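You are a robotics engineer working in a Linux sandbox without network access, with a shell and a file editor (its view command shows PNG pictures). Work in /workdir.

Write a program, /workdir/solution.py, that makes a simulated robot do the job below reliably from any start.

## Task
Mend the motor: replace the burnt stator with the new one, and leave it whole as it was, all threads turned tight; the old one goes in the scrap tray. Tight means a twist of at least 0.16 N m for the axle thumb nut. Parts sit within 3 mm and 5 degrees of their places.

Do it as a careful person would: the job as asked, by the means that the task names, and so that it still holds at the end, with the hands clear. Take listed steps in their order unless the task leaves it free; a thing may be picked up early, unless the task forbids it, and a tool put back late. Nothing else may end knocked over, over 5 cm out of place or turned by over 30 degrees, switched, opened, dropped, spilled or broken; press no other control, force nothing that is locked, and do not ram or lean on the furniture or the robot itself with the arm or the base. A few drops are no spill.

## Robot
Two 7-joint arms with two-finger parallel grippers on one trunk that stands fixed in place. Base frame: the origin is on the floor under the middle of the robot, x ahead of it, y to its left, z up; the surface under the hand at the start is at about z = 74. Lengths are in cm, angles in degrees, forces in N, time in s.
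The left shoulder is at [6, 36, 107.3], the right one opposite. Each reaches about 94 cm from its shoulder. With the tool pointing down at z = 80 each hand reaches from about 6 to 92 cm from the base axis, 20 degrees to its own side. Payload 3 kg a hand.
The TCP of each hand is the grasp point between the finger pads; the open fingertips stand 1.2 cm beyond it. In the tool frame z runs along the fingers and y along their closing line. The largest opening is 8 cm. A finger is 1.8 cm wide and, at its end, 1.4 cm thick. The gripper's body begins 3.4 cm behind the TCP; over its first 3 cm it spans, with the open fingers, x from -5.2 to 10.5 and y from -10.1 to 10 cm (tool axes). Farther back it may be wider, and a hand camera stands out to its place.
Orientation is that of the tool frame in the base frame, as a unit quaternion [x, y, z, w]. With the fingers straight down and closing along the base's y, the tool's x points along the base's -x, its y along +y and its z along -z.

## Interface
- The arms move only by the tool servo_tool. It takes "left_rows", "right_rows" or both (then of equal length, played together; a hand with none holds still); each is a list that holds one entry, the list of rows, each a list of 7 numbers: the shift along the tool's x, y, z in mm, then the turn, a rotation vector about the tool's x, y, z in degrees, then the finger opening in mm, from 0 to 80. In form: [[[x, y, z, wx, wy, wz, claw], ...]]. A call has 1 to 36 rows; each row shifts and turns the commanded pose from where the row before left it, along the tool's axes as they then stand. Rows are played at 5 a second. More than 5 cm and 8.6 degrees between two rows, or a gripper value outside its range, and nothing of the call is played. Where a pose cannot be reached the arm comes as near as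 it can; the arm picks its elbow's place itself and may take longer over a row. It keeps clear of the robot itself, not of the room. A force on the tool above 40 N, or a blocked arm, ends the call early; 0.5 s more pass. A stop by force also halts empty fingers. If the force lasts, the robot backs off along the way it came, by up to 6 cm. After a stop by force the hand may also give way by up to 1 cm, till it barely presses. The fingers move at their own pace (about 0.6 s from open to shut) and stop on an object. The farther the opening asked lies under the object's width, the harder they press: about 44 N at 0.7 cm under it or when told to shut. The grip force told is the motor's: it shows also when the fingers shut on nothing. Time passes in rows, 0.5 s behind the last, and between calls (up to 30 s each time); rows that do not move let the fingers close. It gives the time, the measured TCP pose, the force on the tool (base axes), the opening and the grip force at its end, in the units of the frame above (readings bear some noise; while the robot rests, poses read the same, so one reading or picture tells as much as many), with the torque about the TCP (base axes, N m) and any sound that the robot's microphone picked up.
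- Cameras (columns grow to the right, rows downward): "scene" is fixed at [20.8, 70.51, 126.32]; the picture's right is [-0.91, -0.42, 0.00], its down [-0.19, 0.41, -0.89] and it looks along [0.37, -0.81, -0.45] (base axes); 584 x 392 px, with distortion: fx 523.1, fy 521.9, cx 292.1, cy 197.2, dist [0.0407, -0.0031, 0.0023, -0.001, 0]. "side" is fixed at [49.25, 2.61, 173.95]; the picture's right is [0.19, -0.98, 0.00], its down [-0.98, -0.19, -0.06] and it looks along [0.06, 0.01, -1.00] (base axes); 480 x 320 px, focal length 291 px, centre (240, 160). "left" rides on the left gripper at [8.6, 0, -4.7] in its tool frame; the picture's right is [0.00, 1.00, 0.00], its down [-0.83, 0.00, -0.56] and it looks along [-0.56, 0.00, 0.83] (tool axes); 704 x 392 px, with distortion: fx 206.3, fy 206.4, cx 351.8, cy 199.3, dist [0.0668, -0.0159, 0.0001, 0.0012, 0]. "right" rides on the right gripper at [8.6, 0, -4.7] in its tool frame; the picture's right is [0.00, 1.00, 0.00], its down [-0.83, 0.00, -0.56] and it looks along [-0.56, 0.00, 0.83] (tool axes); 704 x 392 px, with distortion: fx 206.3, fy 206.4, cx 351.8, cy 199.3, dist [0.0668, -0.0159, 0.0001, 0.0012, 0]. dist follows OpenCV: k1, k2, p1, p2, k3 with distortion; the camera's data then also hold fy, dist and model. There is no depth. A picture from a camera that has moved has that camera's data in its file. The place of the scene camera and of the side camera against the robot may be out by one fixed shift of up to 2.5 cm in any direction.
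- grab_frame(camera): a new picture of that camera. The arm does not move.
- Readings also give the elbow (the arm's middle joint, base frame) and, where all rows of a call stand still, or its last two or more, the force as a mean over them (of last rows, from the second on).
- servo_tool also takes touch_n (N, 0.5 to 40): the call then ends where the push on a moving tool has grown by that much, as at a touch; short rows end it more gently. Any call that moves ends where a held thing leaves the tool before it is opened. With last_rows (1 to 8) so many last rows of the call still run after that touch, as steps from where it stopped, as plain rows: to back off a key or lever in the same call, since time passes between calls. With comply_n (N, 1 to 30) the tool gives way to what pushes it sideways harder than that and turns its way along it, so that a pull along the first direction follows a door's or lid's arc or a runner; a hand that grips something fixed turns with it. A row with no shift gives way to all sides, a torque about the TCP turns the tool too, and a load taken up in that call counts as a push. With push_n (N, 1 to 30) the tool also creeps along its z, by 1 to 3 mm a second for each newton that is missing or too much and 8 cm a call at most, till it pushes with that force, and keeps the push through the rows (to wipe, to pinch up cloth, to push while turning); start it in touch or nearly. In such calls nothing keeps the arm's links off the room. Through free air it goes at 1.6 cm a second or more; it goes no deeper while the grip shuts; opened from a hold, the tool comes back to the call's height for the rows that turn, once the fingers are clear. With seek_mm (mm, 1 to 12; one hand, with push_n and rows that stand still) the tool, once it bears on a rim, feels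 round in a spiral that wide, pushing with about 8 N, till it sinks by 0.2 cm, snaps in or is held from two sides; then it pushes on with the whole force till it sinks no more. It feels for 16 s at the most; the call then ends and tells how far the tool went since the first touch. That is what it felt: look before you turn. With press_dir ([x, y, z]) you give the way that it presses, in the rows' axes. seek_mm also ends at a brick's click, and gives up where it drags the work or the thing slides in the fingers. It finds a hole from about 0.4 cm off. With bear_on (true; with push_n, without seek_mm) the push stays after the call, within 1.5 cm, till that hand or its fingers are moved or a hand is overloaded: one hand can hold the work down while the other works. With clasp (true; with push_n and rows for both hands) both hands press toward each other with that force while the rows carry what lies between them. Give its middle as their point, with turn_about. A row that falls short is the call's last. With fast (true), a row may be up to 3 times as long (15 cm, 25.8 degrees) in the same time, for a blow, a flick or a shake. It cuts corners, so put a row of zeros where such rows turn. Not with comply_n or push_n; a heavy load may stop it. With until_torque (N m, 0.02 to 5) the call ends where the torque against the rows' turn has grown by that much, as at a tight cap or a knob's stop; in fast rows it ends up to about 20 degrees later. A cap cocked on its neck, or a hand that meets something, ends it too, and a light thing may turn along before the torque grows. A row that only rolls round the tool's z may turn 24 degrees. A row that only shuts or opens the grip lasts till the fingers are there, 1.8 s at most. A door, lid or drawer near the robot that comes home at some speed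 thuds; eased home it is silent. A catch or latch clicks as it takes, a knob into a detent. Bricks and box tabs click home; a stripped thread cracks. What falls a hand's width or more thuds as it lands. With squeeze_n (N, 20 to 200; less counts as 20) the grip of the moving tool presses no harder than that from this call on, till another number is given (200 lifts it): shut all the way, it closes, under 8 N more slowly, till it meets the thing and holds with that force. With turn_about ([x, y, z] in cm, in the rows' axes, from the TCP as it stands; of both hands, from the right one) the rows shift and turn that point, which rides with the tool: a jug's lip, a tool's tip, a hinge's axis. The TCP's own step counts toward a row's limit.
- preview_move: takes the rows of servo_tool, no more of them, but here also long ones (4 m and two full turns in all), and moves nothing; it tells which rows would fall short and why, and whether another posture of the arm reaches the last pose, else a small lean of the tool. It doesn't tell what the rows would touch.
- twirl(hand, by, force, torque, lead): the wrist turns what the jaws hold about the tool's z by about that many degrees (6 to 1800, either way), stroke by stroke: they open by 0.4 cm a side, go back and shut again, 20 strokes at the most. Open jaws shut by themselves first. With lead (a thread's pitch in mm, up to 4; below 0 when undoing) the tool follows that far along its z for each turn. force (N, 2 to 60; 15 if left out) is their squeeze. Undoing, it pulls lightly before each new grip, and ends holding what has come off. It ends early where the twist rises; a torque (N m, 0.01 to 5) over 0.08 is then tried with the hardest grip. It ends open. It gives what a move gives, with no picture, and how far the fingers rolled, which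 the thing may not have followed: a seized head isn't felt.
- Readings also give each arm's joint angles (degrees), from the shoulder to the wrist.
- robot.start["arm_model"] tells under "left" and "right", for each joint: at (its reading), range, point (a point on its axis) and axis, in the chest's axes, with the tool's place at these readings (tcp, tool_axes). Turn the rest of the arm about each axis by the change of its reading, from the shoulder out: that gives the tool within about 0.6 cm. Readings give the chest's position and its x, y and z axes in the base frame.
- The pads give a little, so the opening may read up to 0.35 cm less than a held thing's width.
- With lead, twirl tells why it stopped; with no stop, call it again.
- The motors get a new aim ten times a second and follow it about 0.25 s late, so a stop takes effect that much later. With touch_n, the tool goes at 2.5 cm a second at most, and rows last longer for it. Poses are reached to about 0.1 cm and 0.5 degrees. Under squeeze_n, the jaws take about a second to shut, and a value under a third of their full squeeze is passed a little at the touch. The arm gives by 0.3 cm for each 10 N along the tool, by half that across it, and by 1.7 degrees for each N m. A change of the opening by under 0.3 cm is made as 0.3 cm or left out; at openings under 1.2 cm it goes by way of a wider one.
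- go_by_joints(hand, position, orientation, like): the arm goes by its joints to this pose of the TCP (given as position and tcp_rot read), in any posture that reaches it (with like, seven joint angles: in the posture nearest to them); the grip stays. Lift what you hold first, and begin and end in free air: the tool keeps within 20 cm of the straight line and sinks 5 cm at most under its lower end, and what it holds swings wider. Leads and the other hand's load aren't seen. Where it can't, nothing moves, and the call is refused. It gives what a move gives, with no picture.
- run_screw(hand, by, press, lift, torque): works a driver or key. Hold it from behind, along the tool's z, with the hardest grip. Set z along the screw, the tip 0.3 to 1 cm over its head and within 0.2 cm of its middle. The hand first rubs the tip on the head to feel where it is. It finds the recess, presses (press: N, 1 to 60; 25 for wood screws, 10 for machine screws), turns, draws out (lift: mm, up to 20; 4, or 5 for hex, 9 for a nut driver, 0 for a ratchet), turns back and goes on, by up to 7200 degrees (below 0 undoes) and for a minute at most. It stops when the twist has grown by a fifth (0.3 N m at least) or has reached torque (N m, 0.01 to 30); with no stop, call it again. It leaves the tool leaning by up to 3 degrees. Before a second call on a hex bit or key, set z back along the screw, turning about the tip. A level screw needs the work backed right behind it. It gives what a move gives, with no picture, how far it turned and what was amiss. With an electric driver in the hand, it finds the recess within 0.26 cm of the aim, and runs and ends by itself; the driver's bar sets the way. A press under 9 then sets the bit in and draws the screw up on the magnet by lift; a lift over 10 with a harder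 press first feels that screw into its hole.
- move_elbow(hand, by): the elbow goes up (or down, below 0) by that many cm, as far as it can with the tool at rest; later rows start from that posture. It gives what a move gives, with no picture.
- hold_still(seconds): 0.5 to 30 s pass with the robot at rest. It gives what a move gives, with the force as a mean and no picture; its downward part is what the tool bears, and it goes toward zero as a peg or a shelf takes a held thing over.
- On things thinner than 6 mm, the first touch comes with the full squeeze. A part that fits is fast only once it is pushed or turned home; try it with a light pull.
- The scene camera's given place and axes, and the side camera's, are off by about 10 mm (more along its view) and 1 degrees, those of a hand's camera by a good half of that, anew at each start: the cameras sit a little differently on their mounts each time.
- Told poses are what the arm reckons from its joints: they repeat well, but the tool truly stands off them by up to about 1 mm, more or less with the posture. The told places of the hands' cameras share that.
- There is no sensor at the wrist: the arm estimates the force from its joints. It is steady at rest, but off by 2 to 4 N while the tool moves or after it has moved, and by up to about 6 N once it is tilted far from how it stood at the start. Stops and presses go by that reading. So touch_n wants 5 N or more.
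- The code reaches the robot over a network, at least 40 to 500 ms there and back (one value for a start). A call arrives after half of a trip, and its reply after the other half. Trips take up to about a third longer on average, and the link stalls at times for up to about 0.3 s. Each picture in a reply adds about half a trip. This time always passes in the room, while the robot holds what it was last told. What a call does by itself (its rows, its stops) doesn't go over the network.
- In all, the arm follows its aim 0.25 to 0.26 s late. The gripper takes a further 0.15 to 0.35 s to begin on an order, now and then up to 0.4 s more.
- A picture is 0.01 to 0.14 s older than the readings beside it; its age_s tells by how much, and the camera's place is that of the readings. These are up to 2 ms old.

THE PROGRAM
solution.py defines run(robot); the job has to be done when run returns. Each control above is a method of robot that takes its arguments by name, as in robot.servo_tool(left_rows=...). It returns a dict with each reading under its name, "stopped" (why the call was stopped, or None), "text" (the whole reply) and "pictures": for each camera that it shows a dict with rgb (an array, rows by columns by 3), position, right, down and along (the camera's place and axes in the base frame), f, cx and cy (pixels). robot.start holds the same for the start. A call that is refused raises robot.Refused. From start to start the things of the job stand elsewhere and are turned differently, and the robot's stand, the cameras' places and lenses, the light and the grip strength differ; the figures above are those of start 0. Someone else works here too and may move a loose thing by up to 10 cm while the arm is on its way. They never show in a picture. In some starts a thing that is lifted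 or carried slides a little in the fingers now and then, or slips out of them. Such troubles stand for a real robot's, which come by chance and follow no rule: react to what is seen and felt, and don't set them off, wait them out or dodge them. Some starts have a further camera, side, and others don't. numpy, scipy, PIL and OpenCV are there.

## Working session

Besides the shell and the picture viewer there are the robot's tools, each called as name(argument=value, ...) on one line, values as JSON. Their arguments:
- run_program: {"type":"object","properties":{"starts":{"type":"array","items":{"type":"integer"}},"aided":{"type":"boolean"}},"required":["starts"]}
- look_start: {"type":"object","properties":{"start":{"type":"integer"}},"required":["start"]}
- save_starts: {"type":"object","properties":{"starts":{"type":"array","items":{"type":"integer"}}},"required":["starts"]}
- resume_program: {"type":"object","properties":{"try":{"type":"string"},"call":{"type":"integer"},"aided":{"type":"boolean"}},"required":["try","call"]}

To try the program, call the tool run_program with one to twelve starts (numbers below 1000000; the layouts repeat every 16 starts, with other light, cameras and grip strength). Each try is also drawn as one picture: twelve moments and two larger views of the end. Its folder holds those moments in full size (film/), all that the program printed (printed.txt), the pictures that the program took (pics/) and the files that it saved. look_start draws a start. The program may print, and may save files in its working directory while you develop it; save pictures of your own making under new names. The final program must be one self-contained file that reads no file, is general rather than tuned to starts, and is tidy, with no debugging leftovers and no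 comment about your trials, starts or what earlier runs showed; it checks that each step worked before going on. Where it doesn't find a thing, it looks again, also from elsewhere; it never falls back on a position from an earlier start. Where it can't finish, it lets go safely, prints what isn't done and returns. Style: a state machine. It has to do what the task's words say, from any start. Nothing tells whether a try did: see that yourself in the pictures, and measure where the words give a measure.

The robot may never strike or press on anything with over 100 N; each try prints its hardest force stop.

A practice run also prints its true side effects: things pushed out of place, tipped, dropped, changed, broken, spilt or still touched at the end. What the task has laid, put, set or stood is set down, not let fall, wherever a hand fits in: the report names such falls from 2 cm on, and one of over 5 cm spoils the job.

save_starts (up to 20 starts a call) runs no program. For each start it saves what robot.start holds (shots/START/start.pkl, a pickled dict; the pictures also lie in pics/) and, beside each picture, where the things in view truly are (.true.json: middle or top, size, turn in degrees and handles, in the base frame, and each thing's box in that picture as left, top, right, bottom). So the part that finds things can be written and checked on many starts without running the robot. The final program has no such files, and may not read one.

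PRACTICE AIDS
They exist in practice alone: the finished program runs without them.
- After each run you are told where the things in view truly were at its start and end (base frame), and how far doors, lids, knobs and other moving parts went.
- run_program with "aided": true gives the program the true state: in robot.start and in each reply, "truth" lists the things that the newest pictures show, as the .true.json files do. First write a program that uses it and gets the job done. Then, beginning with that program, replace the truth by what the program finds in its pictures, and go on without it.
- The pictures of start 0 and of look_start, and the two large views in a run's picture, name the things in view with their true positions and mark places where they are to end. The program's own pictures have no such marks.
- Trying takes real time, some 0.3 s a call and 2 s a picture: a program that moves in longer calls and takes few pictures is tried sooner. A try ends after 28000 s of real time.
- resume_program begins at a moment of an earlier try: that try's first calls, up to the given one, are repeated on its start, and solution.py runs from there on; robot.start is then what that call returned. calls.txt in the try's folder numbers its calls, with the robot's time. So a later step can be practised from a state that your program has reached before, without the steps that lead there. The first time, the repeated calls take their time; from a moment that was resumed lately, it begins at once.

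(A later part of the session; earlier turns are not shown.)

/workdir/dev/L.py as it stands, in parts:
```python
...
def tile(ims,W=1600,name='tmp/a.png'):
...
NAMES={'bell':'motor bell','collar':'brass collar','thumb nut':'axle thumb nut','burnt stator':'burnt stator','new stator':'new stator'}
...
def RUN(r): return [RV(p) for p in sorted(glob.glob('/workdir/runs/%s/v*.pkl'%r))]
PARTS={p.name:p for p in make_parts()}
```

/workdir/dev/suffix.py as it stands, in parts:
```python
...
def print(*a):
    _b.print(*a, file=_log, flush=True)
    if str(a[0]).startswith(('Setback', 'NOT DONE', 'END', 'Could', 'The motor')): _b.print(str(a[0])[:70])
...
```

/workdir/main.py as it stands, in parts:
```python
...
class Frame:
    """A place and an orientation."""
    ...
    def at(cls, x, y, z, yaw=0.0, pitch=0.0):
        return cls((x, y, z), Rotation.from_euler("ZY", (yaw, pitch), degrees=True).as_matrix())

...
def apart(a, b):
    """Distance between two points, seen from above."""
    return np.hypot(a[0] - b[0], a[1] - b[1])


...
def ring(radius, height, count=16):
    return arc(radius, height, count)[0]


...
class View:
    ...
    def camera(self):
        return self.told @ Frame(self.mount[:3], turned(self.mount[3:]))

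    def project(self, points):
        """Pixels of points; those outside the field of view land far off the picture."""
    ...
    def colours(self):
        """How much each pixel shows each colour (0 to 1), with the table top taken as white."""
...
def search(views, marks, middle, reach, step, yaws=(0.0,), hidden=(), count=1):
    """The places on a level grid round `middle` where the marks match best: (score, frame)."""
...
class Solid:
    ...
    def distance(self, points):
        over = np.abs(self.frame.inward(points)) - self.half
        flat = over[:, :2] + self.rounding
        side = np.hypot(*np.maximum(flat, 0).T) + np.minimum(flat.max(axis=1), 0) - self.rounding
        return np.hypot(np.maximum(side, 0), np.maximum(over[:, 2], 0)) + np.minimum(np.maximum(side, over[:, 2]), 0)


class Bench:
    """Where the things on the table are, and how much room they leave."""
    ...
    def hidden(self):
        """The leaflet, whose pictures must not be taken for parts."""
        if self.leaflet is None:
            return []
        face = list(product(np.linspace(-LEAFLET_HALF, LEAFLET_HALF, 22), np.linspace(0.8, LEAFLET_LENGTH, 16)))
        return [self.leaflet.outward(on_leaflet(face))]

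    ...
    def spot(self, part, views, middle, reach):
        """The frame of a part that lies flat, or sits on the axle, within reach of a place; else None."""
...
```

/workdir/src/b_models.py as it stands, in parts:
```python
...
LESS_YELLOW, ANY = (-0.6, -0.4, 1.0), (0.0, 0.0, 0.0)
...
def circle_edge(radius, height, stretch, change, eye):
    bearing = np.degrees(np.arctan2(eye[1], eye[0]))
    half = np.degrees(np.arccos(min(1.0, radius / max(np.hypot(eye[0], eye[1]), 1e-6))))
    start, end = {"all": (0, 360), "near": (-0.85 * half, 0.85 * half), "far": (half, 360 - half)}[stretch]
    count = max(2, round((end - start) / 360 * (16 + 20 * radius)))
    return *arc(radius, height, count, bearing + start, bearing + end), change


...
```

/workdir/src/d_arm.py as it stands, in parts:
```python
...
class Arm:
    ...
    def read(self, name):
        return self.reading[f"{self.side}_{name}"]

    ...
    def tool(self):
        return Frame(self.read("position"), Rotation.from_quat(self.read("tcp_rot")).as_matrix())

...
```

```bash
cd /workdir; sed -n 308,330p src/f_job.py; cat dev/L.py dev/suffix.py dev/toss.py dev/p1.py; ls dev runs | head -150
```

```text
        for other in self.arms:
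            if other is not arm and apart(other.pose, other.rest) > 1:
                self.arm = other
                self.travel(other.rest)
        self.arm = arm or self.arm

    def use(self, arm):
        self.switch_to(arm)
        if not arm.calibrated:
            self.calibrate(FIXED)
        return arm

    def near_axle(self):
        return apart(self.arm.pose, self.bench.stand.origin) < 4

    def load(self):
        return np.zeros((0, 3)) if self.arm.held is None else self.arm.held.outward(self.part.skin())

    def cleared(self, pose, opening, room):
        """A pose, raised till the hand and its load have that much room."""
        pose, solids = np.array(pose, float), self.bench.solids()
        while pose[2] < self.bench.table + 34 and self.bench.room(
                solids, self.arm.within_reach(pose), opening, self.load()) < room:
import sys,glob,pickle,os,time
exec(''.join(open(f).read() for f in sorted(glob.glob('/workdir/src/[a-f]_*.py'))))
np.set_printoptions(precision=2,suppress=True,linewidth=200)
def load(n): return pickle.load(open(n+'.pkl','rb'))
def fingers_of(d):
    T=Frame(d['p'],Rotation.from_quat(d['q']).as_matrix()); g=d['gap']/2
    return [T.outward(np.array([(x,s*(g+y),z) for x in(-1.1,1.1) for y,z in((-.2,1.4),(1.6,1.4),(-.2,-1.1),(2.9,-2),(2.9,-4),(.5,-4))])) for s in(1,-1)]
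def V(n,mount):
    d=load(n); v=View(d['pic'],mount,fingers_of(d)); v.rgb=d['pic']['rgb']; v.T={o['name']:o for o in d.get('truth') or [] if 'centre' in o}; v.d=d; return v
def draw(v,pts,k=3,pad=10):
    px=v.project(pts); lo=np.clip(px.min(0)-pad,0,(690,380)).astype(int); hi=np.clip(px.max(0)+pad,lo+8,(704,392)).astype(int)
    im=np.clip(v.image*200,0,255).astype(np.uint8)
    im=cv2.resize(im[lo[1]:hi[1],lo[0]:hi[0],::-1],None,fx=k,fy=k,interpolation=cv2.INTER_CUBIC)
    for p in px: cv2.circle(im,tuple(np.round(((p-lo+.5)*k-.5)*16).astype(int)),16,(0,255,0),-1,cv2.LINE_AA,4)
    return im
def show(v,outline,f,k=3,pad=10): return draw(v,f.outward(np.vstack([e[0] for e in outline(f.inward(v.camera.origin))])),k,pad)
def tile(ims,W=1600,name='tmp/a.png'):
    rows=[[]];w=0
    for im in ims:
        im=im[:,:W]
        if w+im.shape[1]>W: rows.append([]);w=0
        rows[-1].append(im);w+=im.shape[1]
    out=np.zeros((sum(max(i.shape[0] for i in r) for r in rows),W,3),np.uint8);y=0
    for r in rows:
        x=0
        for i in r: out[y:y+i.shape[0],x:x+i.shape[1]]=i;x+=i.shape[1]
        y+=max(i.shape[0] for i in r)
    cv2.imwrite(name,out)
NAMES={'bell':'motor bell','collar':'brass collar','thumb nut':'axle thumb nut','burnt stator':'burnt stator','new stator':'new stator'}
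def RV(path):
    d=pickle.load(open(path,'rb')); T=Frame(d['p'],Rotation.from_quat(d['q']).as_matrix())
    v=View(d['pic'],d['mount'].copy(),[T.outward(p) for p in finger_skins(d['gap'])]); v.d=d; v.tool=T; v.rgb=d['pic']['rgb']; v.path=path
    v.T={o['name']:o for o in d.get('truth') or [] if 'centre' in o}; v.state=d['state']; v.part=d['part']
    v.held=d['held'] and Frame(*d['held']); v.stand=d['stand'] and Frame.at(*d['stand'][0],d['stand'][1])
    return v
def RUN(r): return [RV(p) for p in sorted(glob.glob('/workdir/runs/%s/v*.pkl'%r))]
PARTS={p.name:p for p in make_parts()}


# ======== dev only ========
import pickle, time as _time
np.set_printoptions(precision=2, suppress=True, linewidth=220)
_J = {}
import builtins as _b
_log = open('log.txt', 'w')
def print(*a):
    _b.print(*a, file=_log, flush=True)
    if str(a[0]).startswith(('Setback', 'NOT DONE', 'END', 'Could', 'The motor')): _b.print(str(a[0])[:70])
_NAMES = {'bell': 'motor bell', 'collar': 'brass collar', 'thumb nut': 'axle thumb nut', 'burnt stator': 'burnt stator', 'new stator': 'new stator'}
class _Spy:
    def __init__(s, robot): s._r = robot; s.n = 0; s.t = 0; s.truth = {}; s.last = None
    def __getattr__(s, k):
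        f = getattr(s._r, k)
        if k in ('start', 'Refused'): return f
        def g(**kw):
            r = f(**kw); s.n += 1; s.t = r.get('time', s.t); s.last = r
            if k == 'grab_frame': s.truth = {o['name']: o for o in r.get('truth') or [] if 'centre' in o}
            heard = [l for l in r['text'].split('\n') if l.startswith('heard')]
            if heard or (r.get('stopped') and 'as much as was asked' not in r['stopped'] and 'it sank and' not in r['stopped']): print('      [%d] %s %s' % (s.n, (r.get('stopped') or '')[:110], heard or ''))
            return r
        return g
def _tr(part):
    o = _J['spy'].truth.get(_NAMES[part.name])
    return None if o is None else (o['centre'][:2], o['foot_top_z'][0], o['yaw'], o['tilt'])
def _fr(f): return None if f is None else '%s y%.1f' % (f.origin, f.yaw)
_look = Arm.look
def look(self):
    v = _look(self); spy = _J['spy']; job = _J['job']; r = spy.last
    pic = dict(r['pictures'][self.side])
    pickle.dump(dict(pic=pic, p=self.tool.origin, q=self.read('tcp_rot'), gap=self.gap, truth=r.get('truth'), mount=self.mount.copy(), state=_J.get('state'), part=job.part and job.part.name, side=self.side,
                     held=None if self.held is None else (self.held.origin, self.held.axes), stand=None if job.bench.stand is None else (job.bench.stand.origin, job.bench.stand.yaw),
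                     tray=job.bench.tray and (job.bench.tray.origin, job.bench.tray.yaw), leaflet=job.bench.leaflet and (job.bench.leaflet.origin, job.bench.leaflet.yaw),
                     known={p.name: p.frame and (p.frame.origin, p.frame.axes) for p in job.bench.parts}), open('v%03d.pkl' % spy.n, 'wb'))
    return v
Arm.look = look
def _wrap(cls, name, after):
    f = getattr(cls, name)
    def g(self, *a, **k):
        r = f(self, *a, **k); after(self, r, *a, **k); return r
    g.__name__ = name
    setattr(cls, name, g)
def _state(name):
    f = getattr(Job, name)
    def g(self):
        _J['state'] = name
        if name not in ('choose', 'carry'): print('[%d t%.0f] %s %s' % (_J['spy'].n, _J['spy'].t, name, self.part.name if self.part else ''))
        return f(self)
    g.__name__ = name
    setattr(Job, name, g)
for _n in _STATES if '_STATES' in globals() else 'survey measure choose find unscrew pick carry park scrap fit_on start_thread screw_down inspect recover'.split(): _state(_n)
_wrap(Job, 'measure', lambda s, r: print('   stand', _fr(s.bench.stand), 'tray', _fr(s.bench.tray), 'leaflet', _fr(s.bench.leaflet), s.arm.side, s.arm.mount, 'range', s.turn_range()))
_wrap(Job, 'plan_grasp', lambda s, r: print('   grasp', r[0], r[1], r[2].side))
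_wrap(Job, 'plan_parking', lambda s, r: print('   parking', r[0], r[1]))
_wrap(Bench, 'spot', lambda s, r, part, *a: print('   spot v%03d' % _J['spy'].n, part.name, _fr(r), 'T', _tr(part)))
_wrap(Bench, 'spot_tray', lambda s, r, *a: print('   tray v%03d' % _J['spy'].n, r, _fr(s.tray), 'T', [(o['centre'][:2], o['yaw']) for k, o in _J['spy'].truth.items() if k == 'scrap tray']))
_ml = Job.measure_load
def measure_load(self, view):
    h = self.arm.held; r = _ml(self, view); g = self.arm.held
    st, sh = fit([view], stand_outline, self.bench.stand, SLIDING, (3, 2, 1.5))
    print('   load v%03d' % _J['spy'].n, r, h.origin, '->', g.origin, 'turn %.1f' % wrap(g.yaw - h.yaw), _fr(self.arm.tool @ g), 'T', _tr(self.part), 'stand d', (st.origin - self.bench.stand.origin)[:2], '%.2f' % sh, 'yaw %.0f gap %.2f' % (self.arm.pose[3], self.arm.gap))
    return r
Job.measure_load = measure_load
def _felt(s, r, pose, force, step=0.4, bearing=False):
    if not r and step > 0.2: print('   feel', r, 'at', s.tool.origin, 'under %.2f' % (s.tool.outward(s.held.origin)[2] - _J['job'].bench.table if s.held else 0), 'F', s.read('wrist_force'))
_wrap(Arm, 'feel', _felt)
_wrap(Job, 'nut_is_threaded', lambda s, r: (not r or _J['state'] != 'unscrew') and print('   threaded', r, 'h %.2f' % (s.nut.frame.origin[2] - s.bench.table)))
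_wrap(Job, 'turn_nut', lambda s, r, *a, **k: r or print('   turn stopped h %.2f' % (s.nut.frame.origin[2] - s.bench.table), 'gap', s.arm.gap, 'M', s.arm.read('moment')))
_wrap(Job, 'nut_resists', lambda s, r: print('   resists', r))
_tn = Job.turn_nut
def turn_nut(self, turn, *a, **k):
    r = _tn(self, turn, *a, **k)
    if abs(turn) < 8: print('     step M %.2f gap %.2f F %.0f' % (self.arm.read('moment')[2], self.arm.gap, self.arm.read('grasp_force')))
    return r
Job.turn_nut = turn_nut
_wrap(Arm, 'press', lambda s, r, f, **k: print('   press', f, s.read('wrist_force'), s.tool.origin, 'under %.2f' % (s.tool.outward(s.held.origin)[2] - _J['job'].bench.table), [l[-24:] for l in s.reading['text'].split('\n') if 'first touch' in l]))
_te = Arm.tuck_elbow
def tuck_elbow(self):
    e = np.array(self.read('elbow')); off = apart(e, self.shoulder) * np.sin(np.radians(self.bearing(e) - self.bearing(self.pose)))
    _te(self)
    if abs(off) > 9: print('   elbow', self.side, '%.0f' % off, e, '->', self.read('elbow'))
Arm.tuck_elbow = tuck_elbow
def run(robot):
    _J['spy'] = _Spy(robot); _J['job'] = Job(_J['spy']); t = _time.process_time()
    _J['job'].work()
    print('END calls %d t %.0f cpu %.0f' % (_J['spy'].n, _J['spy'].t, _time.process_time() - t))

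# ======== toss harness: data collection ========
import random
def _truth_frame(part):
    o = _J['spy'].truth.get(_NAMES[part.name]); return o
def toss(self, mode, rnd):
    arm, bench, part = self.arm, self.bench, self.part
    S = bench.stand.origin
    if mode == 'stand':
        ang = np.radians(rnd.choice([180, 180, 180, 130, 230, 90, 270]) + rnd.uniform(-20, 20)); d = rnd.uniform(0.3, 6.5)
        z = bench.table + AXLE_TOP + 1.4 + part.grip
        self.travel(np.array([S[0], S[1], z, arm.pose[3], 0]))
        u = np.array([np.cos(ang), np.sin(ang), 0, 0, 0])
        arm.move(arm.pose + max(0, d - 2.5) * u)
        arm.opening = min(8, part.width + 2); arm.held = None
        arm.send(arm.rows_to(arm.pose + min(d, 2.5) * 1.6 * u, min(d, 2.5) / 2) + arm.rows_rest(3))
    else:
        pose, _ = self.plan_parking()
        yaw = rnd.choice([-80, -45, 45, 80]); lean = rnd.uniform(62, 75) if mode == 'rim' else rnd.uniform(80, 100)
        h = {'rim': 4.5, 'flip': 8}[mode] + part.radius
        self.travel(np.array([pose[0] - 2, pose[1], bench.table + 14, yaw, 0]))
        try:
            arm.move(np.array([pose[0] - 2, pose[1], bench.table + 14, yaw, lean]))
            arm.feel(np.array([pose[0] - 2, pose[1], bench.table + h, yaw, lean]), 8, 1.0)
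        except Trouble as e: print('   toss', e)
        arm.opening = min(8, part.width + 2); arm.held = None
        arm.send(arm.rows_rest(6), True)
        arm.move(np.array([*arm.pose[:2], bench.table + 16, *arm.pose[3:]])); arm.move(np.array([*arm.pose[:4], 0]))
    self.last_seen = arm.tool.origin
def collect(self):
    rnd = random.Random(int(self.arms[0].shoulder[2] * 1e4 + self.bench.stand.origin[0] * 1e5))
    order = [self.rebuilt[3], self.rebuilt[2], self.rebuilt[1], self.burnt, self.rebuilt[0]]
    self.part = self.rebuilt[0]; self.find()
    for part in order:
        self.part = part
        try:
            (self.unscrew if part is self.nut else self.pick)()
            if self.arm.held is None: continue
            mode = rnd.choice(['stand', 'stand', 'rim', 'flip'])
            toss(self, mode, rnd)
        except Trouble as e:
            print('   trouble', e); mode = 'slip'; self.recover()
            if self.arm.held is not None: break
        _J['state'] = 'far'; _J['known'] = {p.name: None if p.frame is None else (p.frame.origin, p.frame.axes) for p in self.bench.parts}
        for yaw in (0, 90, -90): self.look_from(self.last_seen, 16, yaw if self.arm.side == 'right' or yaw == 0 else -yaw)
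        o = _truth_frame(part); print('TOSS', part.name, mode, o and (np.array(o['centre']) - self.bench.stand.origin, o['tilt']))
        if o is None: break
        _J['state'] = 'close'
        c = np.array(o['centre'])
        part.frame = Frame.at(c[0], c[1], o['foot_top_z'][1] - part.height)
        for yaw in (0, 90, -85): self.look_from(c, 8 + c[2] - self.bench.table - 0.7, yaw if self.arm.side == 'right' or yaw == 0 else -yaw)
        if apart(c, self.bench.stand.origin) < 3 and c[2] > self.bench.table + 4: break
def run(robot):
    _J['spy'] = _Spy(robot); job = _J['job'] = Job(_J['spy'])
    job.survey(); job.measure()
    try: collect(job)
    except Trouble as e: print('END trouble %s' % e)
exec(open('dev/L.py').read())
class FR:
    def __init__(s,n): s.start=pickle.load(open('shots/%d/start.pkl'%n,'rb'))
def mk(n,stand,tray,leaf):
    j=Job(FR(n)); b=j.bench; b.stand=Frame.at(*stand); b.tray=Frame.at(*tray); b.leaflet=Frame.at(*leaf); j.main=j.arm=j.arms[1]; return j
if __name__=='__main__':
    j=mk(8,(75.53,-1.09,73.95,0),(77,23,73.95,0),(90.2,8.4,73.95,6)); b=j.bench; p=j.part=b.parts[1]; p.frame=Frame.at(83.8,-2.75,73.95,176.2)
    S=b.solids(but=p); res=[]
    for arm in j.arms:
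      for lean,yaw in product(range(-30,41,2),p.flat_yaws()):
        tip = FINGERTIP * np.cos(np.radians(lean)) + 0.9 * np.sin(np.radians(abs(lean)))
        for up in (0,.65):
          pose=np.array([83.8,-2.75,73.95+max(1.4,tip+.13)+up,yaw,lean])
          if not arm.reaches(pose,0.2): continue
          rs=[[b.room([s],pose+r*UP,p.width+.7) for r in (0,1.5,3,4.5,6.5,9)] for s in S]; rs=np.array(rs)
          res.append((rs.min(),rs[:,0].min(),arm.side,yaw,lean,up,ARM_LENGTH-arm.stretch(pose),np.unravel_index(rs.argmin(),rs.shape)))
    for r in sorted(res,key=lambda r:-r[0])[:14]: print('%.2f %.2f %s yaw %.0f lean %d up %.2f margin %.1f'%r[:7],[int(k) for k in r[7]])
dev:
L.py
c1.py
c2.py
c3.py
cam0.py
dims.py
e1.py
e2.py
e3.py
e4.py
e5.py
e6.py
e7.py
e8.py
fit0.py
g1.py
g2.py
g3.py
g4.py
lib0.py
lib1.py
p1.py
p2.py
suffix.py
t1.py
t2.py
t3.py
t4.py
t5.py
t6.py
t7.py
t8.py
t9.py
toss.py
v1.py
x_seek.py
x_seek2.py
x_snap.py
x_tight.py

runs:
002_start0
003_start0
004_start0
005_start0
006_start0
007_start0
008_start1
008_start10
008_start12
008_start14
008_start18
008_start20
008_start25
008_start27
008_start3
008_start5
008_start7
008_start8
009_start0
010_start0
011_start1
011_start10
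011_start12
011_start14
011_start2
011_start3
011_start4
011_start5
011_start6
011_start7
011_start8
011_start9
012_start2
013_start2
014_start2
015_start2
016_start2
017_start2
018_start1
018_start11
018_start13
018_start15
018_start28
018_start3
018_start32
018_start42
018_start53
018_start6
018_start8
018_start9
019_start11
020_start11
021_start11
022_start16
022_start17
022_start19
022_start21
022_start23
022_start30
022_start31
022_start33
022_start34
022_start35
022_start36
022_start41
```

```bash
cd /workdir; grep -H "TOSS\|trouble" runs/022_*/log.txt | sed 's/runs.022_//; s/.log.txt//' ; grep -H -A3 "slipped\|not between" runs/01[18]*/log.txt | sed 's/runs.//; s/.log.txt//' | cut -c1-200 | head -90
```

```text
start16:TOSS thumb nut stand (array([-7.13,  5.07,  1.31]), 90)
start16:TOSS collar stand (array([-1.03,  1.87,  7.11]), 146)
start17:TOSS thumb nut rim (array([-16.26,   8.09,   0.59]), 0)
start17:TOSS collar flip (array([-25.46,  -3.61,   0.39]), 0)
start19:TOSS thumb nut stand (array([-5.01,  1.27,  1.22]), 40)
start19:TOSS collar stand (array([-0.31, -1.93,  7.22]), 1)
start21:TOSS thumb nut flip (array([-14.57,  -1.58,   0.59]), 180)
start21:TOSS collar stand (array([-2.47, -0.98,  7.19]), 0)
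start23:TOSS thumb nut rim (array([-16.22,   2.11,   0.66]), 0)
start23:TOSS collar stand (array([-7.02, -0.09,  0.46]), 0)
start23:TOSS bell stand (array([-0.72, -6.69,  3.56]), 40)
start23:TOSS burnt stator rim (array([-20.02,  12.01,   0.76]), 0)
start23:TOSS new stator stand (array([0.18, 0.21, 6.26]), 21)
start30:TOSS thumb nut flip (array([-14.5 ,   0.51,   0.58]), 180)
start30:TOSS collar flip (array([-19.1 ,  16.31,   0.38]), 180)
start30:   trouble it slipped from the fingers
start30:TOSS bell slip (array([0.  , 0.01, 5.98]), 0)
start31:TOSS thumb nut stand (array([-2.04, -0.57,  7.62]), 30)
start33:   trouble it slipped from the fingers
start33:TOSS thumb nut slip (array([-12.34,   4.65,   0.6 ]), 0)
start33:TOSS collar stand (array([-0.14, -2.25,  7.2 ]), 1)
start34:TOSS thumb nut stand (array([-7.28, 13.74,  1.29]), 90)
start34:TOSS collar stand (array([-0.88, -1.56,  7.39]), 112)
start35:TOSS thumb nut flip (array([-15.52,  -1.92,   0.59]), 180)
start36:TOSS thumb nut stand (array([-5.27,  7.45,  1.12]), 154)
start36:TOSS collar stand (array([ -2.47, -21.35,   0.42]), 0)
start36:TOSS bell stand (array([-14.37,  -0.65,   1.12]), 180)
start36:TOSS burnt stator stand (array([1.33, 3.65, 4.82]), 21)
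start36:TOSS new stator stand (array([0.23, 0.25, 6.72]), 2)
start41:TOSS thumb nut flip (array([10.18,  8.18,  0.56]), 180)
start41:TOSS collar rim (array([ -1.22, -18.82,   0.36]), 180)
start41:TOSS bell stand (array([-0.02, -0.02,  5.96]), 0)
018_start1:Setback in 'park' (thumb nut): it slipped from the fingers
018_start1-[82 t157] recover thumb nut
018_start1-[83 t159] find thumb nut
018_start1-   spot v086 thumb nut [56.48 -0.08 74.06] y0.0 T ([56.5, -0.1], 74.0, 157.0, 0)
--
018_start1:Setback in 'pick' (collar): it slipped from the fingers
018_start1-[93 t175] recover collar
018_start1-[94 t176] find collar
018_start1-   spot v097 collar [79.65 -5.47 74.06] y0.0 T ([70.4, -6.2], 82.0, -83.0, 27)
--
018_start11:Setback in 'pick' (burnt stator): it slipped from the fingers
018_start11-[119 t216] recover burnt stator
018_start11-[120 t217] find burnt stator
018_start11-   spot v123 burnt stator [75.46 -6.08 78.84] y0.0 T ([75.5, -6.0], 78.8, -89.0, 0)
--
018_start28:Setback in 'park' (collar): it slipped from the fingers
018_start28-[100 t186] recover collar
018_start28-[101 t188] find collar
018_start28-   spot v104 collar [73.92 -7.16 73.91] y0.1 T ([74.1, -7.1], 74.0, -81.0, 0)
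--
018_start53:Setback in 'park' (thumb nut): it slipped from the fingers
018_start53-[81 t148] recover thumb nut
018_start53-[82 t150] find thumb nut
018_start53-   spot v085 thumb nut [58.29 -0.92 74.01] y0.1 T ([58.3, -1.0], 74.0, 170.0, 0)
--
018_start53:Setback in 'fit_on' (new stator): it slipped from the fingers
018_start53-[155 t285] recover new stator
018_start53-[156 t287] find new stator
018_start53-   spot v159 new stator [ 56.13 -14.28  74.01] y-82.5 T ([56.1, -14.3], 74.0, 7.0, 0)
--
018_start53:Setback in 'fit_on' (collar): it slipped from the fingers
018_start53-[207 t376] recover collar
018_start53-[208 t378] find collar
018_start53-   spot v211 collar [56.33  8.05 74.01] y0.1 T ([56.3, 8.0], 74.0, -70.0, 0)
--
018_start9:Setback in 'pick' (bell): it slipped from the fingers
018_start9-[170 t313] recover bell
018_start9-[171 t315] find bell
018_start9-   spot v174 bell [ 58.44 -36.96  74.  ] y42.3 T ([58.5, -37.0], 74.0, -78.0, 0)
```

```bash
cd /workdir; cat > dev/k1.py <<'E'
exec(open('dev/L.py').read())
def cases():
    out=[]
    for r in sorted(glob.glob('runs/022_*')):
        vs=[v for v in RUN(os.path.basename(r)) if v.state in('far','close')]
        for p in dict.fromkeys(v.part for v in vs):
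            far=[v for v in vs if v.part==p and v.state=='far'][:3]; close=[v for v in vs if v.part==p and v.state=='close'][:3]
            T=[v.T[NAMES[p]] for v in far+close if NAMES[p] in v.T]
            if T and len(far)==3: out.append((r[-2:],p,far,close,T[-1]))
    return out
if __name__=='__main__':
    ims=[]
    for r,p,far,close,T in cases():
        if sys.argv[1] not in p: continue
        c=np.array(T['centre']); R=PARTS[p].radius*1.3+1.2
        for v in far[:1]+close:
            px=v.project(c); k=R*206/np.linalg.norm(c-v.camera.origin)*1.2
            M=np.array([[100/k,0,100-px[0]*100/k],[0,100/k,100-px[1]*100/k]])
            im=cv2.warpAffine(np.clip(v.image*200,0,255).astype(np.uint8)[...,::-1].copy(),M,(200,200),flags=cv2.INTER_CUBIC)
            cv2.putText(im,'%s %d'%(r,T['tilt']),(2,14),0,.5,(0,255,0)); ims.append(im)
        ims+= [np.zeros((200,200,3),np.uint8)]*(3-len(close))
    tile(ims,name='tmp/%s.png'%sys.argv[1])
E
for p in nut collar bell stator; do python3 dev/k1.py $p & done; wait
```

```text
(no output)
```

View /workdir/tmp/nut.png

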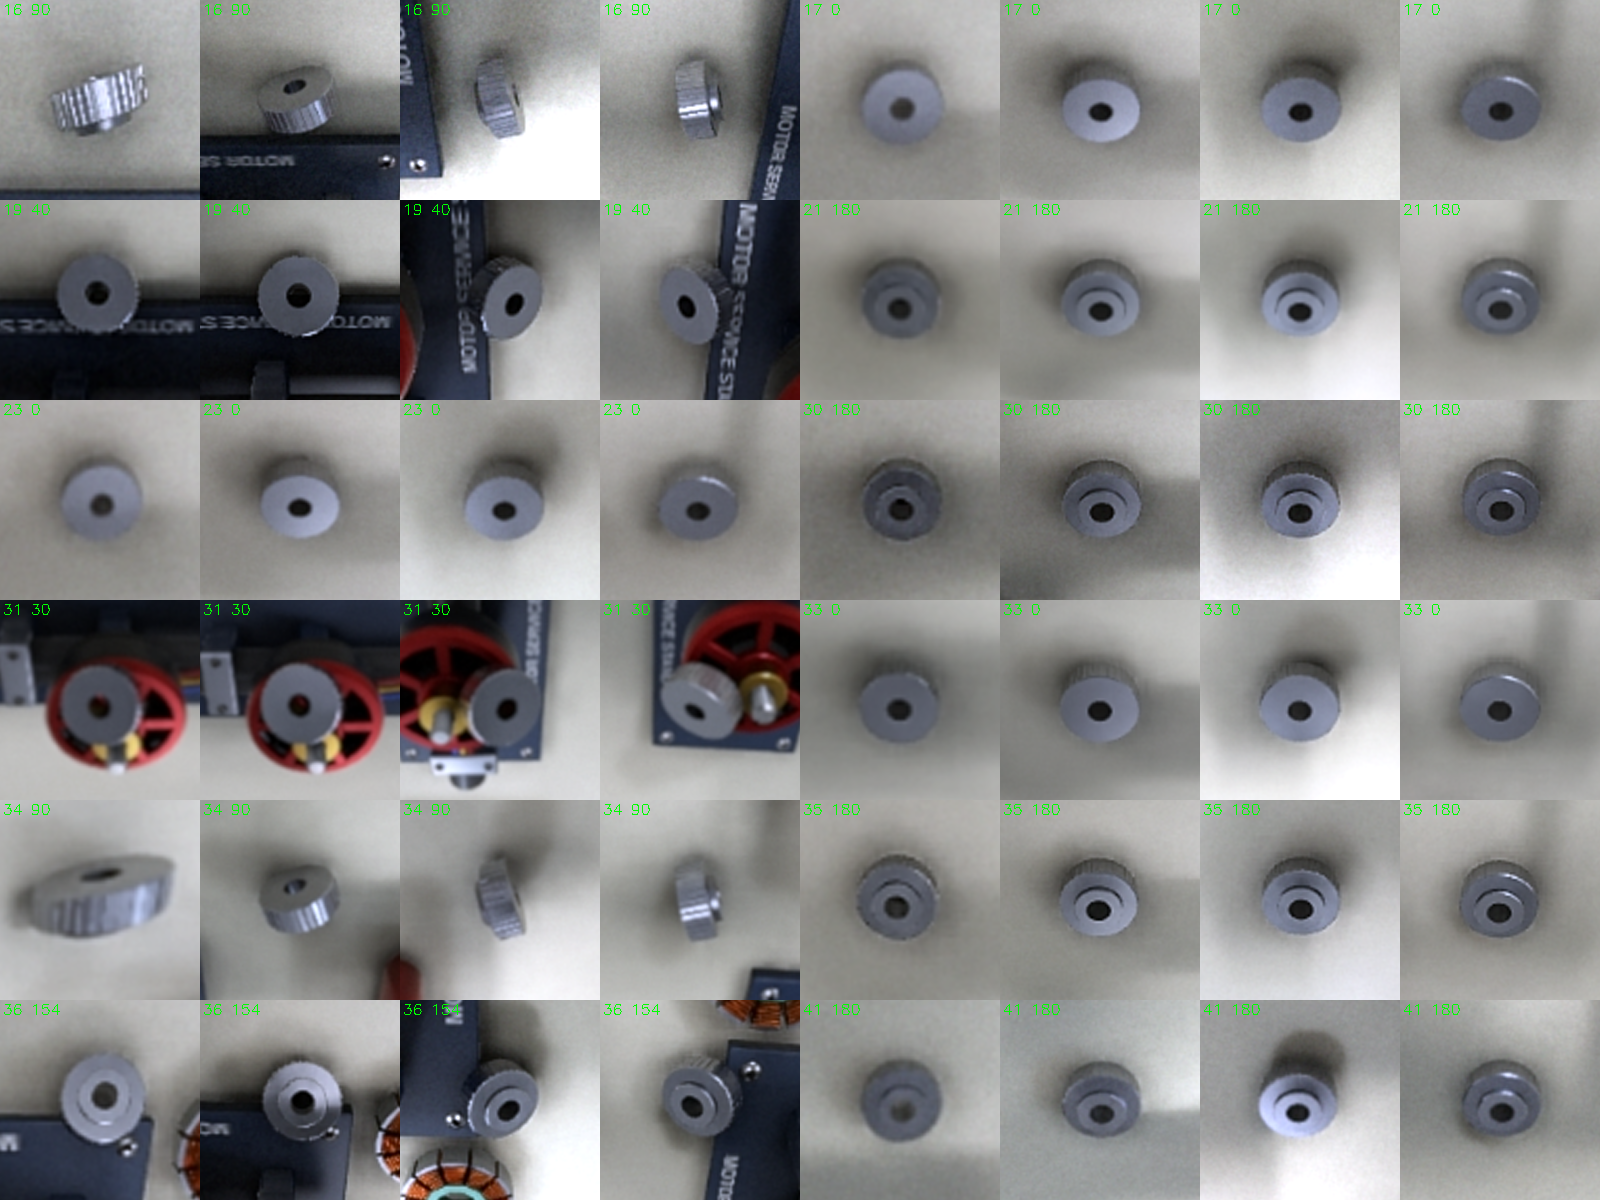

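View /workdir/tmp/collar.png

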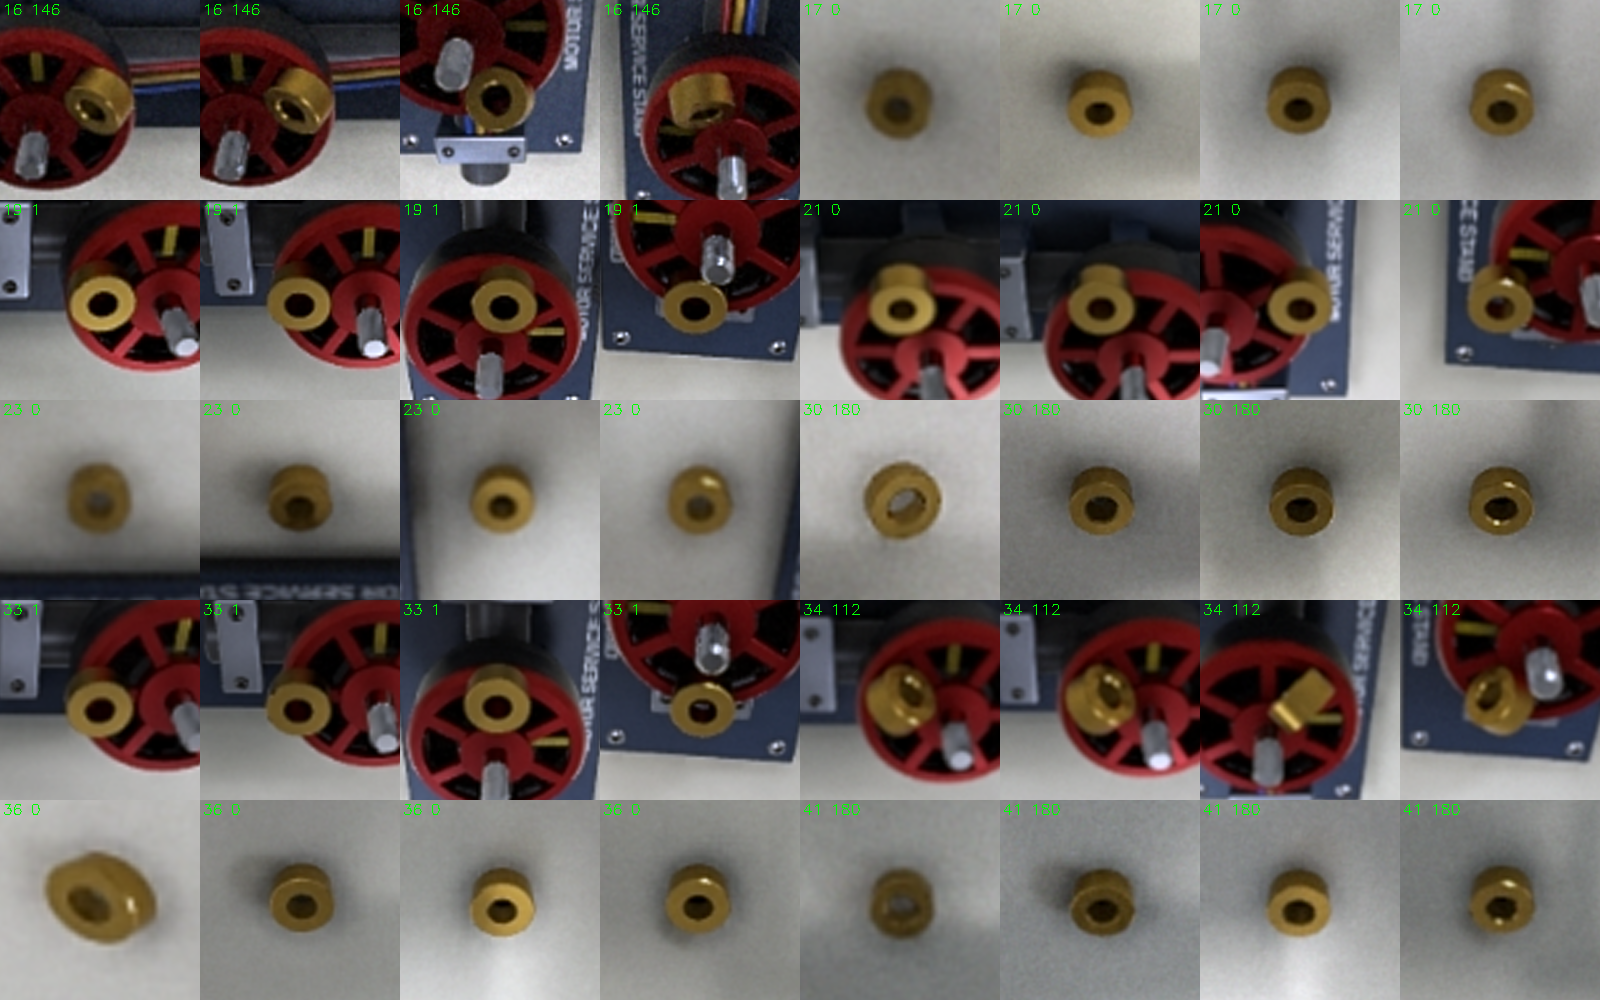

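View /workdir/tmp/bell.png

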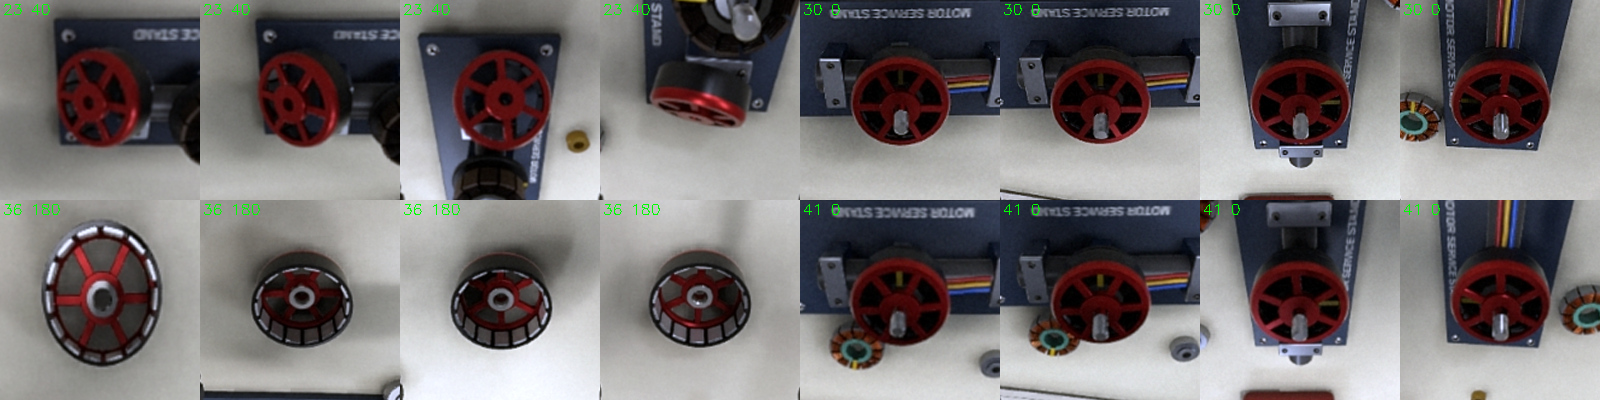

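View /workdir/tmp/stator.png

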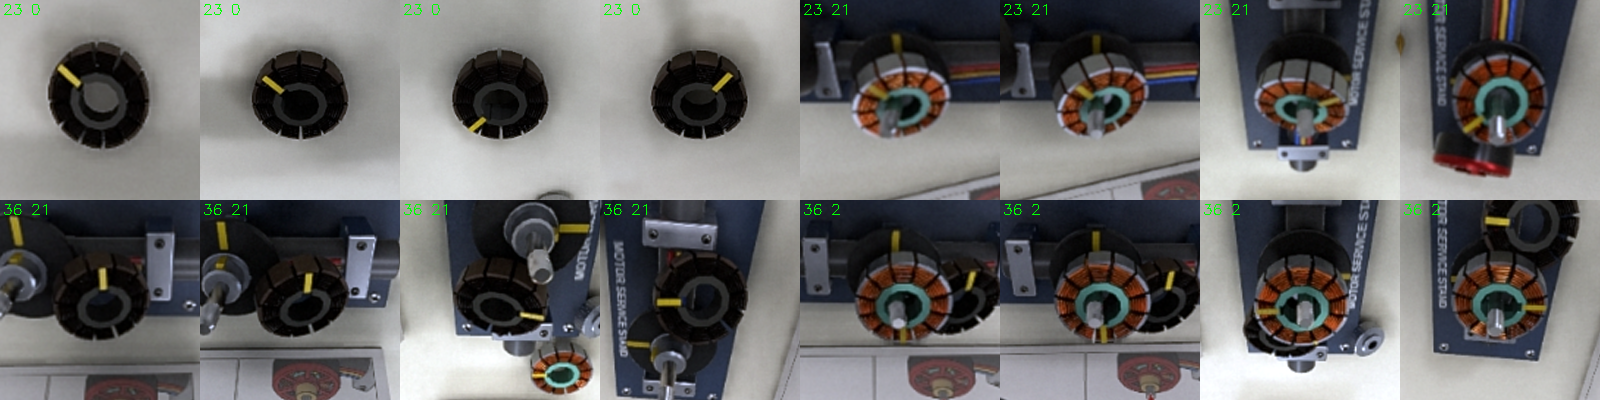

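```bash
cd /workdir; cat > dev/k2.py <<'E'
exec(open('dev/k1.py').read().split("if __name__")[0])
def bench_of(v,skip=None):
    b=Bench(); d=v.d; b.stand=v.stand; b.tray=Frame.at(*d['tray'][0],d['tray'][1]); b.leaflet=d['leaflet'] and Frame.at(*d['leaflet'][0],d['leaflet'][1])
    for p in b.parts:
        k=d['known'][p.name]; p.frame=None if k is None or p.name==skip else Frame(*k)
    return b,{p.name:p for p in b.parts}
if __name__=='__main__':
  ims=[]
  for r,p,far,close,T in cases():
    b,P=bench_of(far[0],p); part=P[p]; c=np.array(T['centre']); out=[]
    for vs,mid,reach in ((far[:1],far[0].tool.origin,22),(far[:2],far[0].tool.origin,22),(far,far[0].tool.origin,22),(close[:1],c,13),(close,c,3)):
        f=b.spot(part,vs,mid,reach) if vs else None
        out.append('   -   ' if f is None else '%4.1f/%.1f'%(apart(f.origin,c),f.origin[2]+part.height/2-c[2]))
    print(r,'%-12s'%p,'%3d'%T['tilt'],'h%.1f'%(c[2]-b.table),*out)
    if p=='thumb nut' and close:
      for v in close:
        px=v.project(c); k=3*206/np.linalg.norm(c-v.camera.origin)*1.2; M=np.array([[66/k,0,66-px[0]*66/k],[0,66/k,66-px[1]*66/k]])
        ims.append(cv2.warpAffine((np.dstack([v.colours['blue'],v.colours['steel'],v.colours['table']*.5])*255).astype(np.uint8),M,(133,133)))
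  tile(ims)
E
python3 dev/k2.py
```

```text
16 thumb nut     90 h1.3  9.6/0.0    -       -       -       -   
16 collar       146 h7.1  4.2/-6.0    -       -     3.4/-6.0    -   
17 thumb nut      0 h0.6  0.0/0.1  0.0/0.1  0.0/0.1  0.0/0.1  0.0/0.1
17 collar         0 h0.4  0.1/0.1  0.1/0.1  0.1/0.1  0.1/0.1  0.1/0.1
19 thumb nut     40 h1.2  0.4/-0.6  0.4/-0.6  0.4/-0.6  0.3/-0.6    -   
19 collar         1 h7.2  4.3/-6.1    -       -     4.2/-6.1    -   
21 thumb nut    180 h0.6  0.2/0.1  0.0/0.1  0.0/0.1  0.2/0.1  0.0/0.1
21 collar         0 h7.2    -       -       -       -       -   
23 thumb nut      0 h0.7  0.1/-0.0  0.1/-0.0  0.1/-0.0  0.1/-0.0  0.1/-0.0
23 collar         0 h0.5  0.1/-0.0  0.1/-0.0  0.1/-0.0  0.0/-0.0  0.0/-0.0
23 bell          40 h3.6    -       -       -       -       -   
23 burnt stator   0 h0.8  0.1/-0.1  0.1/-0.1  0.0/-0.1  0.1/-0.1  0.1/-0.1
23 new stator    21 h6.3  3.5/-4.9    -       -       -       -   
30 thumb nut    180 h0.6  0.1/0.1  0.0/0.1  0.1/0.1  0.2/0.1  0.0/0.1
30 collar       180 h0.4  0.0/0.1  0.1/0.1  0.1/0.1  0.0/0.1  0.0/0.1
30 bell           0 h6.0  0.0/0.0  0.0/0.0  0.0/0.0  0.0/-0.0  0.0/-0.0
31 thumb nut     30 h7.6    -       -       -       -       -   
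33 thumb nut      0 h0.6  0.0/0.1  0.0/0.1  0.0/0.1  0.0/0.1  0.0/0.1
33 collar         1 h7.2    -       -       -       -       -   
34 thumb nut     90 h1.3 11.0/0.1    -       -       -       -   
34 collar       112 h7.4  3.6/-6.2    -       -     4.2/-6.2    -   
35 thumb nut    180 h0.6  0.2/0.1  0.1/0.1  0.1/0.1  0.2/0.1  0.1/0.1
36 thumb nut    154 h1.1  0.2/-0.5  0.2/-0.5  0.2/-0.5  0.2/-0.5  0.2/-0.5
36 collar         0 h0.4  0.1/0.0  0.1/0.0  0.1/0.0  0.1/0.0  0.1/0.0
36 bell         180 h1.1    -       -       -       -       -   
36 burnt stator  21 h4.8    -       -       -       -       -   
36 new stator     2 h6.7  0.2/0.3  0.1/0.1  0.1/0.0  0.2/0.2  0.1/0.0
41 thumb nut    180 h0.6  0.0/0.1  0.0/0.1  0.1/0.1  0.1/0.1  0.1/0.1
41 collar       180 h0.4  0.1/0.1  0.1/0.1  0.1/0.1  0.1/0.1  0.1/0.1
41 bell           0 h6.0  0.1/-0.0  0.0/0.0  0.1/0.0  0.1/-0.1  0.0/0.0
```

View /workdir/tmp/a.png

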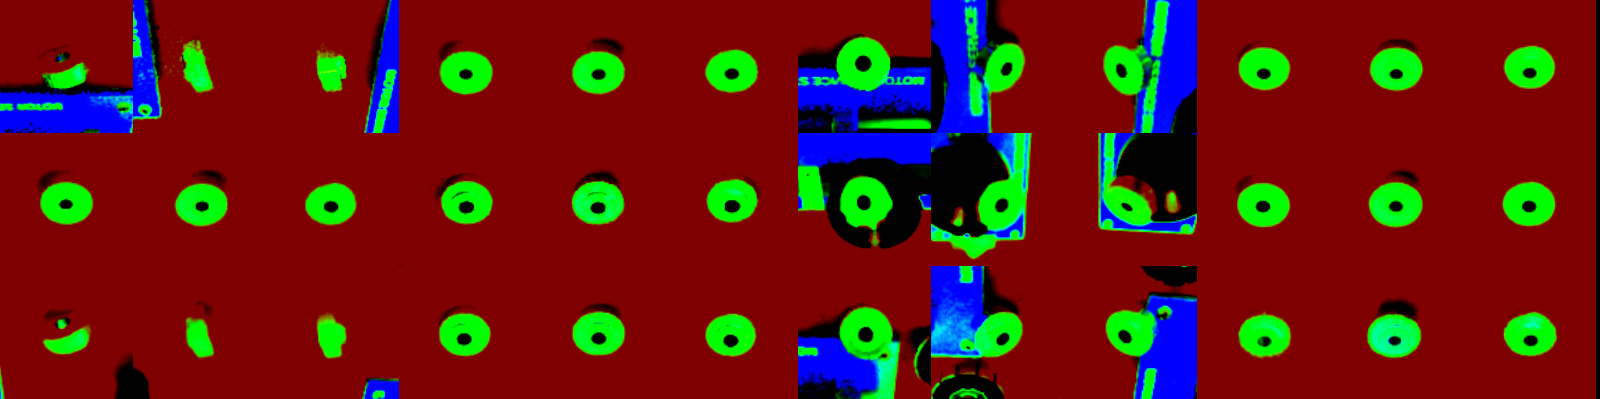

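```bash
cd /workdir; nproc; cat > dev/k3.py <<'E'
exec(open('dev/k2.py').read().split("if __name__")[0])
from multiprocessing import Pool
cv2.setNumThreads(1)
TINT={'thumb nut':'steel','collar':'yellow','bell':'red','burnt stator':'black','new stator':'copper'}
ST=(((2.3,1.3),(.92,1.36),(1.34,1.35)),((2.3,.1),(.92,.04),(1.34,.05)))
FACES={'thumb nut':(((1.37,1.28),(.4,1.28)),((1.38,.3),(.78,0),(.4,0))),'collar':(((.87,.87),(.4,.87)),((.87,.03),(.4,.03))),
 'bell':(((2.75,2.0),(2.32,2.03),(1.12,2.28),(.36,2.28)),((2.8,0),(2.35,0))),'burnt stator':ST,'new stator':ST}
def any_outline(part):
    def o(eye):
        front,back=FACES[part.name] if eye[2]>part.height/2 else FACES[part.name][::-1]
        return [circle_edge(*c,'all',ANY,eye) for c in front]+[circle_edge(*back[0],'near',ANY,eye)]
    return o
def blob_marks(part):
    t=TINT[part.name]; r=part.radius
    return ((t,1.0,np.vstack([ring(.45*r,0,8),ring(.75*r,0)])),(t,-1.0,ring(1.3*r+.3,0)))
def blobs(b,part,views,middle,reach):
    solids=b.solids(but=part); found=[]
    for z in np.arange(.5,9.6,.4):
        for s,f in search(views,blob_marks(part),np.array([*middle[:2],b.table+z]),reach,.3,hidden=b.hidden(),count=2):
            gap=min(z,*(so.distance(f.origin[None])[0] for so in solids))
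            if (part.height/4<gap<part.radius+.5 or (apart(f.origin,b.stand.origin)<.6 and z>5)) and s>.15: found.append((s,f.origin))
    found.sort(key=lambda x:-x[0]); out=[]
    for s,o in found:
        if all(np.linalg.norm(o-q)>part.radius+1 for _,q in out): out.append((s,o))
    return out
C=cases()
def one(i):
    r,p,far,close,T=C[i]; b,P=bench_of(far[0],p); part=P[p]; c=np.array(T['centre']); t=time.time()
    o=blobs(b,part,far,far[0].tool.origin,18)
    s='%s %-12s %3d h%.1f t%.1f '%(r,p,T['tilt'],c[2]-b.table,time.time()-t)+' | '.join('%.2f %s'%(s,np.round(q-c,1)) for s,q in o[:3])
    if close: s+='  CLOSE '+' | '.join('%.2f %s'%(s,np.round(q-c,1)) for s,q in blobs(b,part,close,c,3)[:1])
    return s
if __name__=='__main__':
    for s in Pool(4).map(one,range(len(C))): print(s)
E
OMP_NUM_THREADS=1 python3 dev/k3.py
```

```text
2Traceback (most recent call last):
  File "/workdir/dev/k3.py", line 1, in <module>
    exec(open('dev/k2.py').read().split("if __name__")[0])
    ~~~~^^^^^^^^^^^^^^^^^^^^^^^^^^^^^^^^^^^^^^^^^^^^^^^^^^
  File "<string>", line 1
    exec(open('dev/k1.py').read().split("
                                        ^
SyntaxError: unterminated string literal (detected at line 1)
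```

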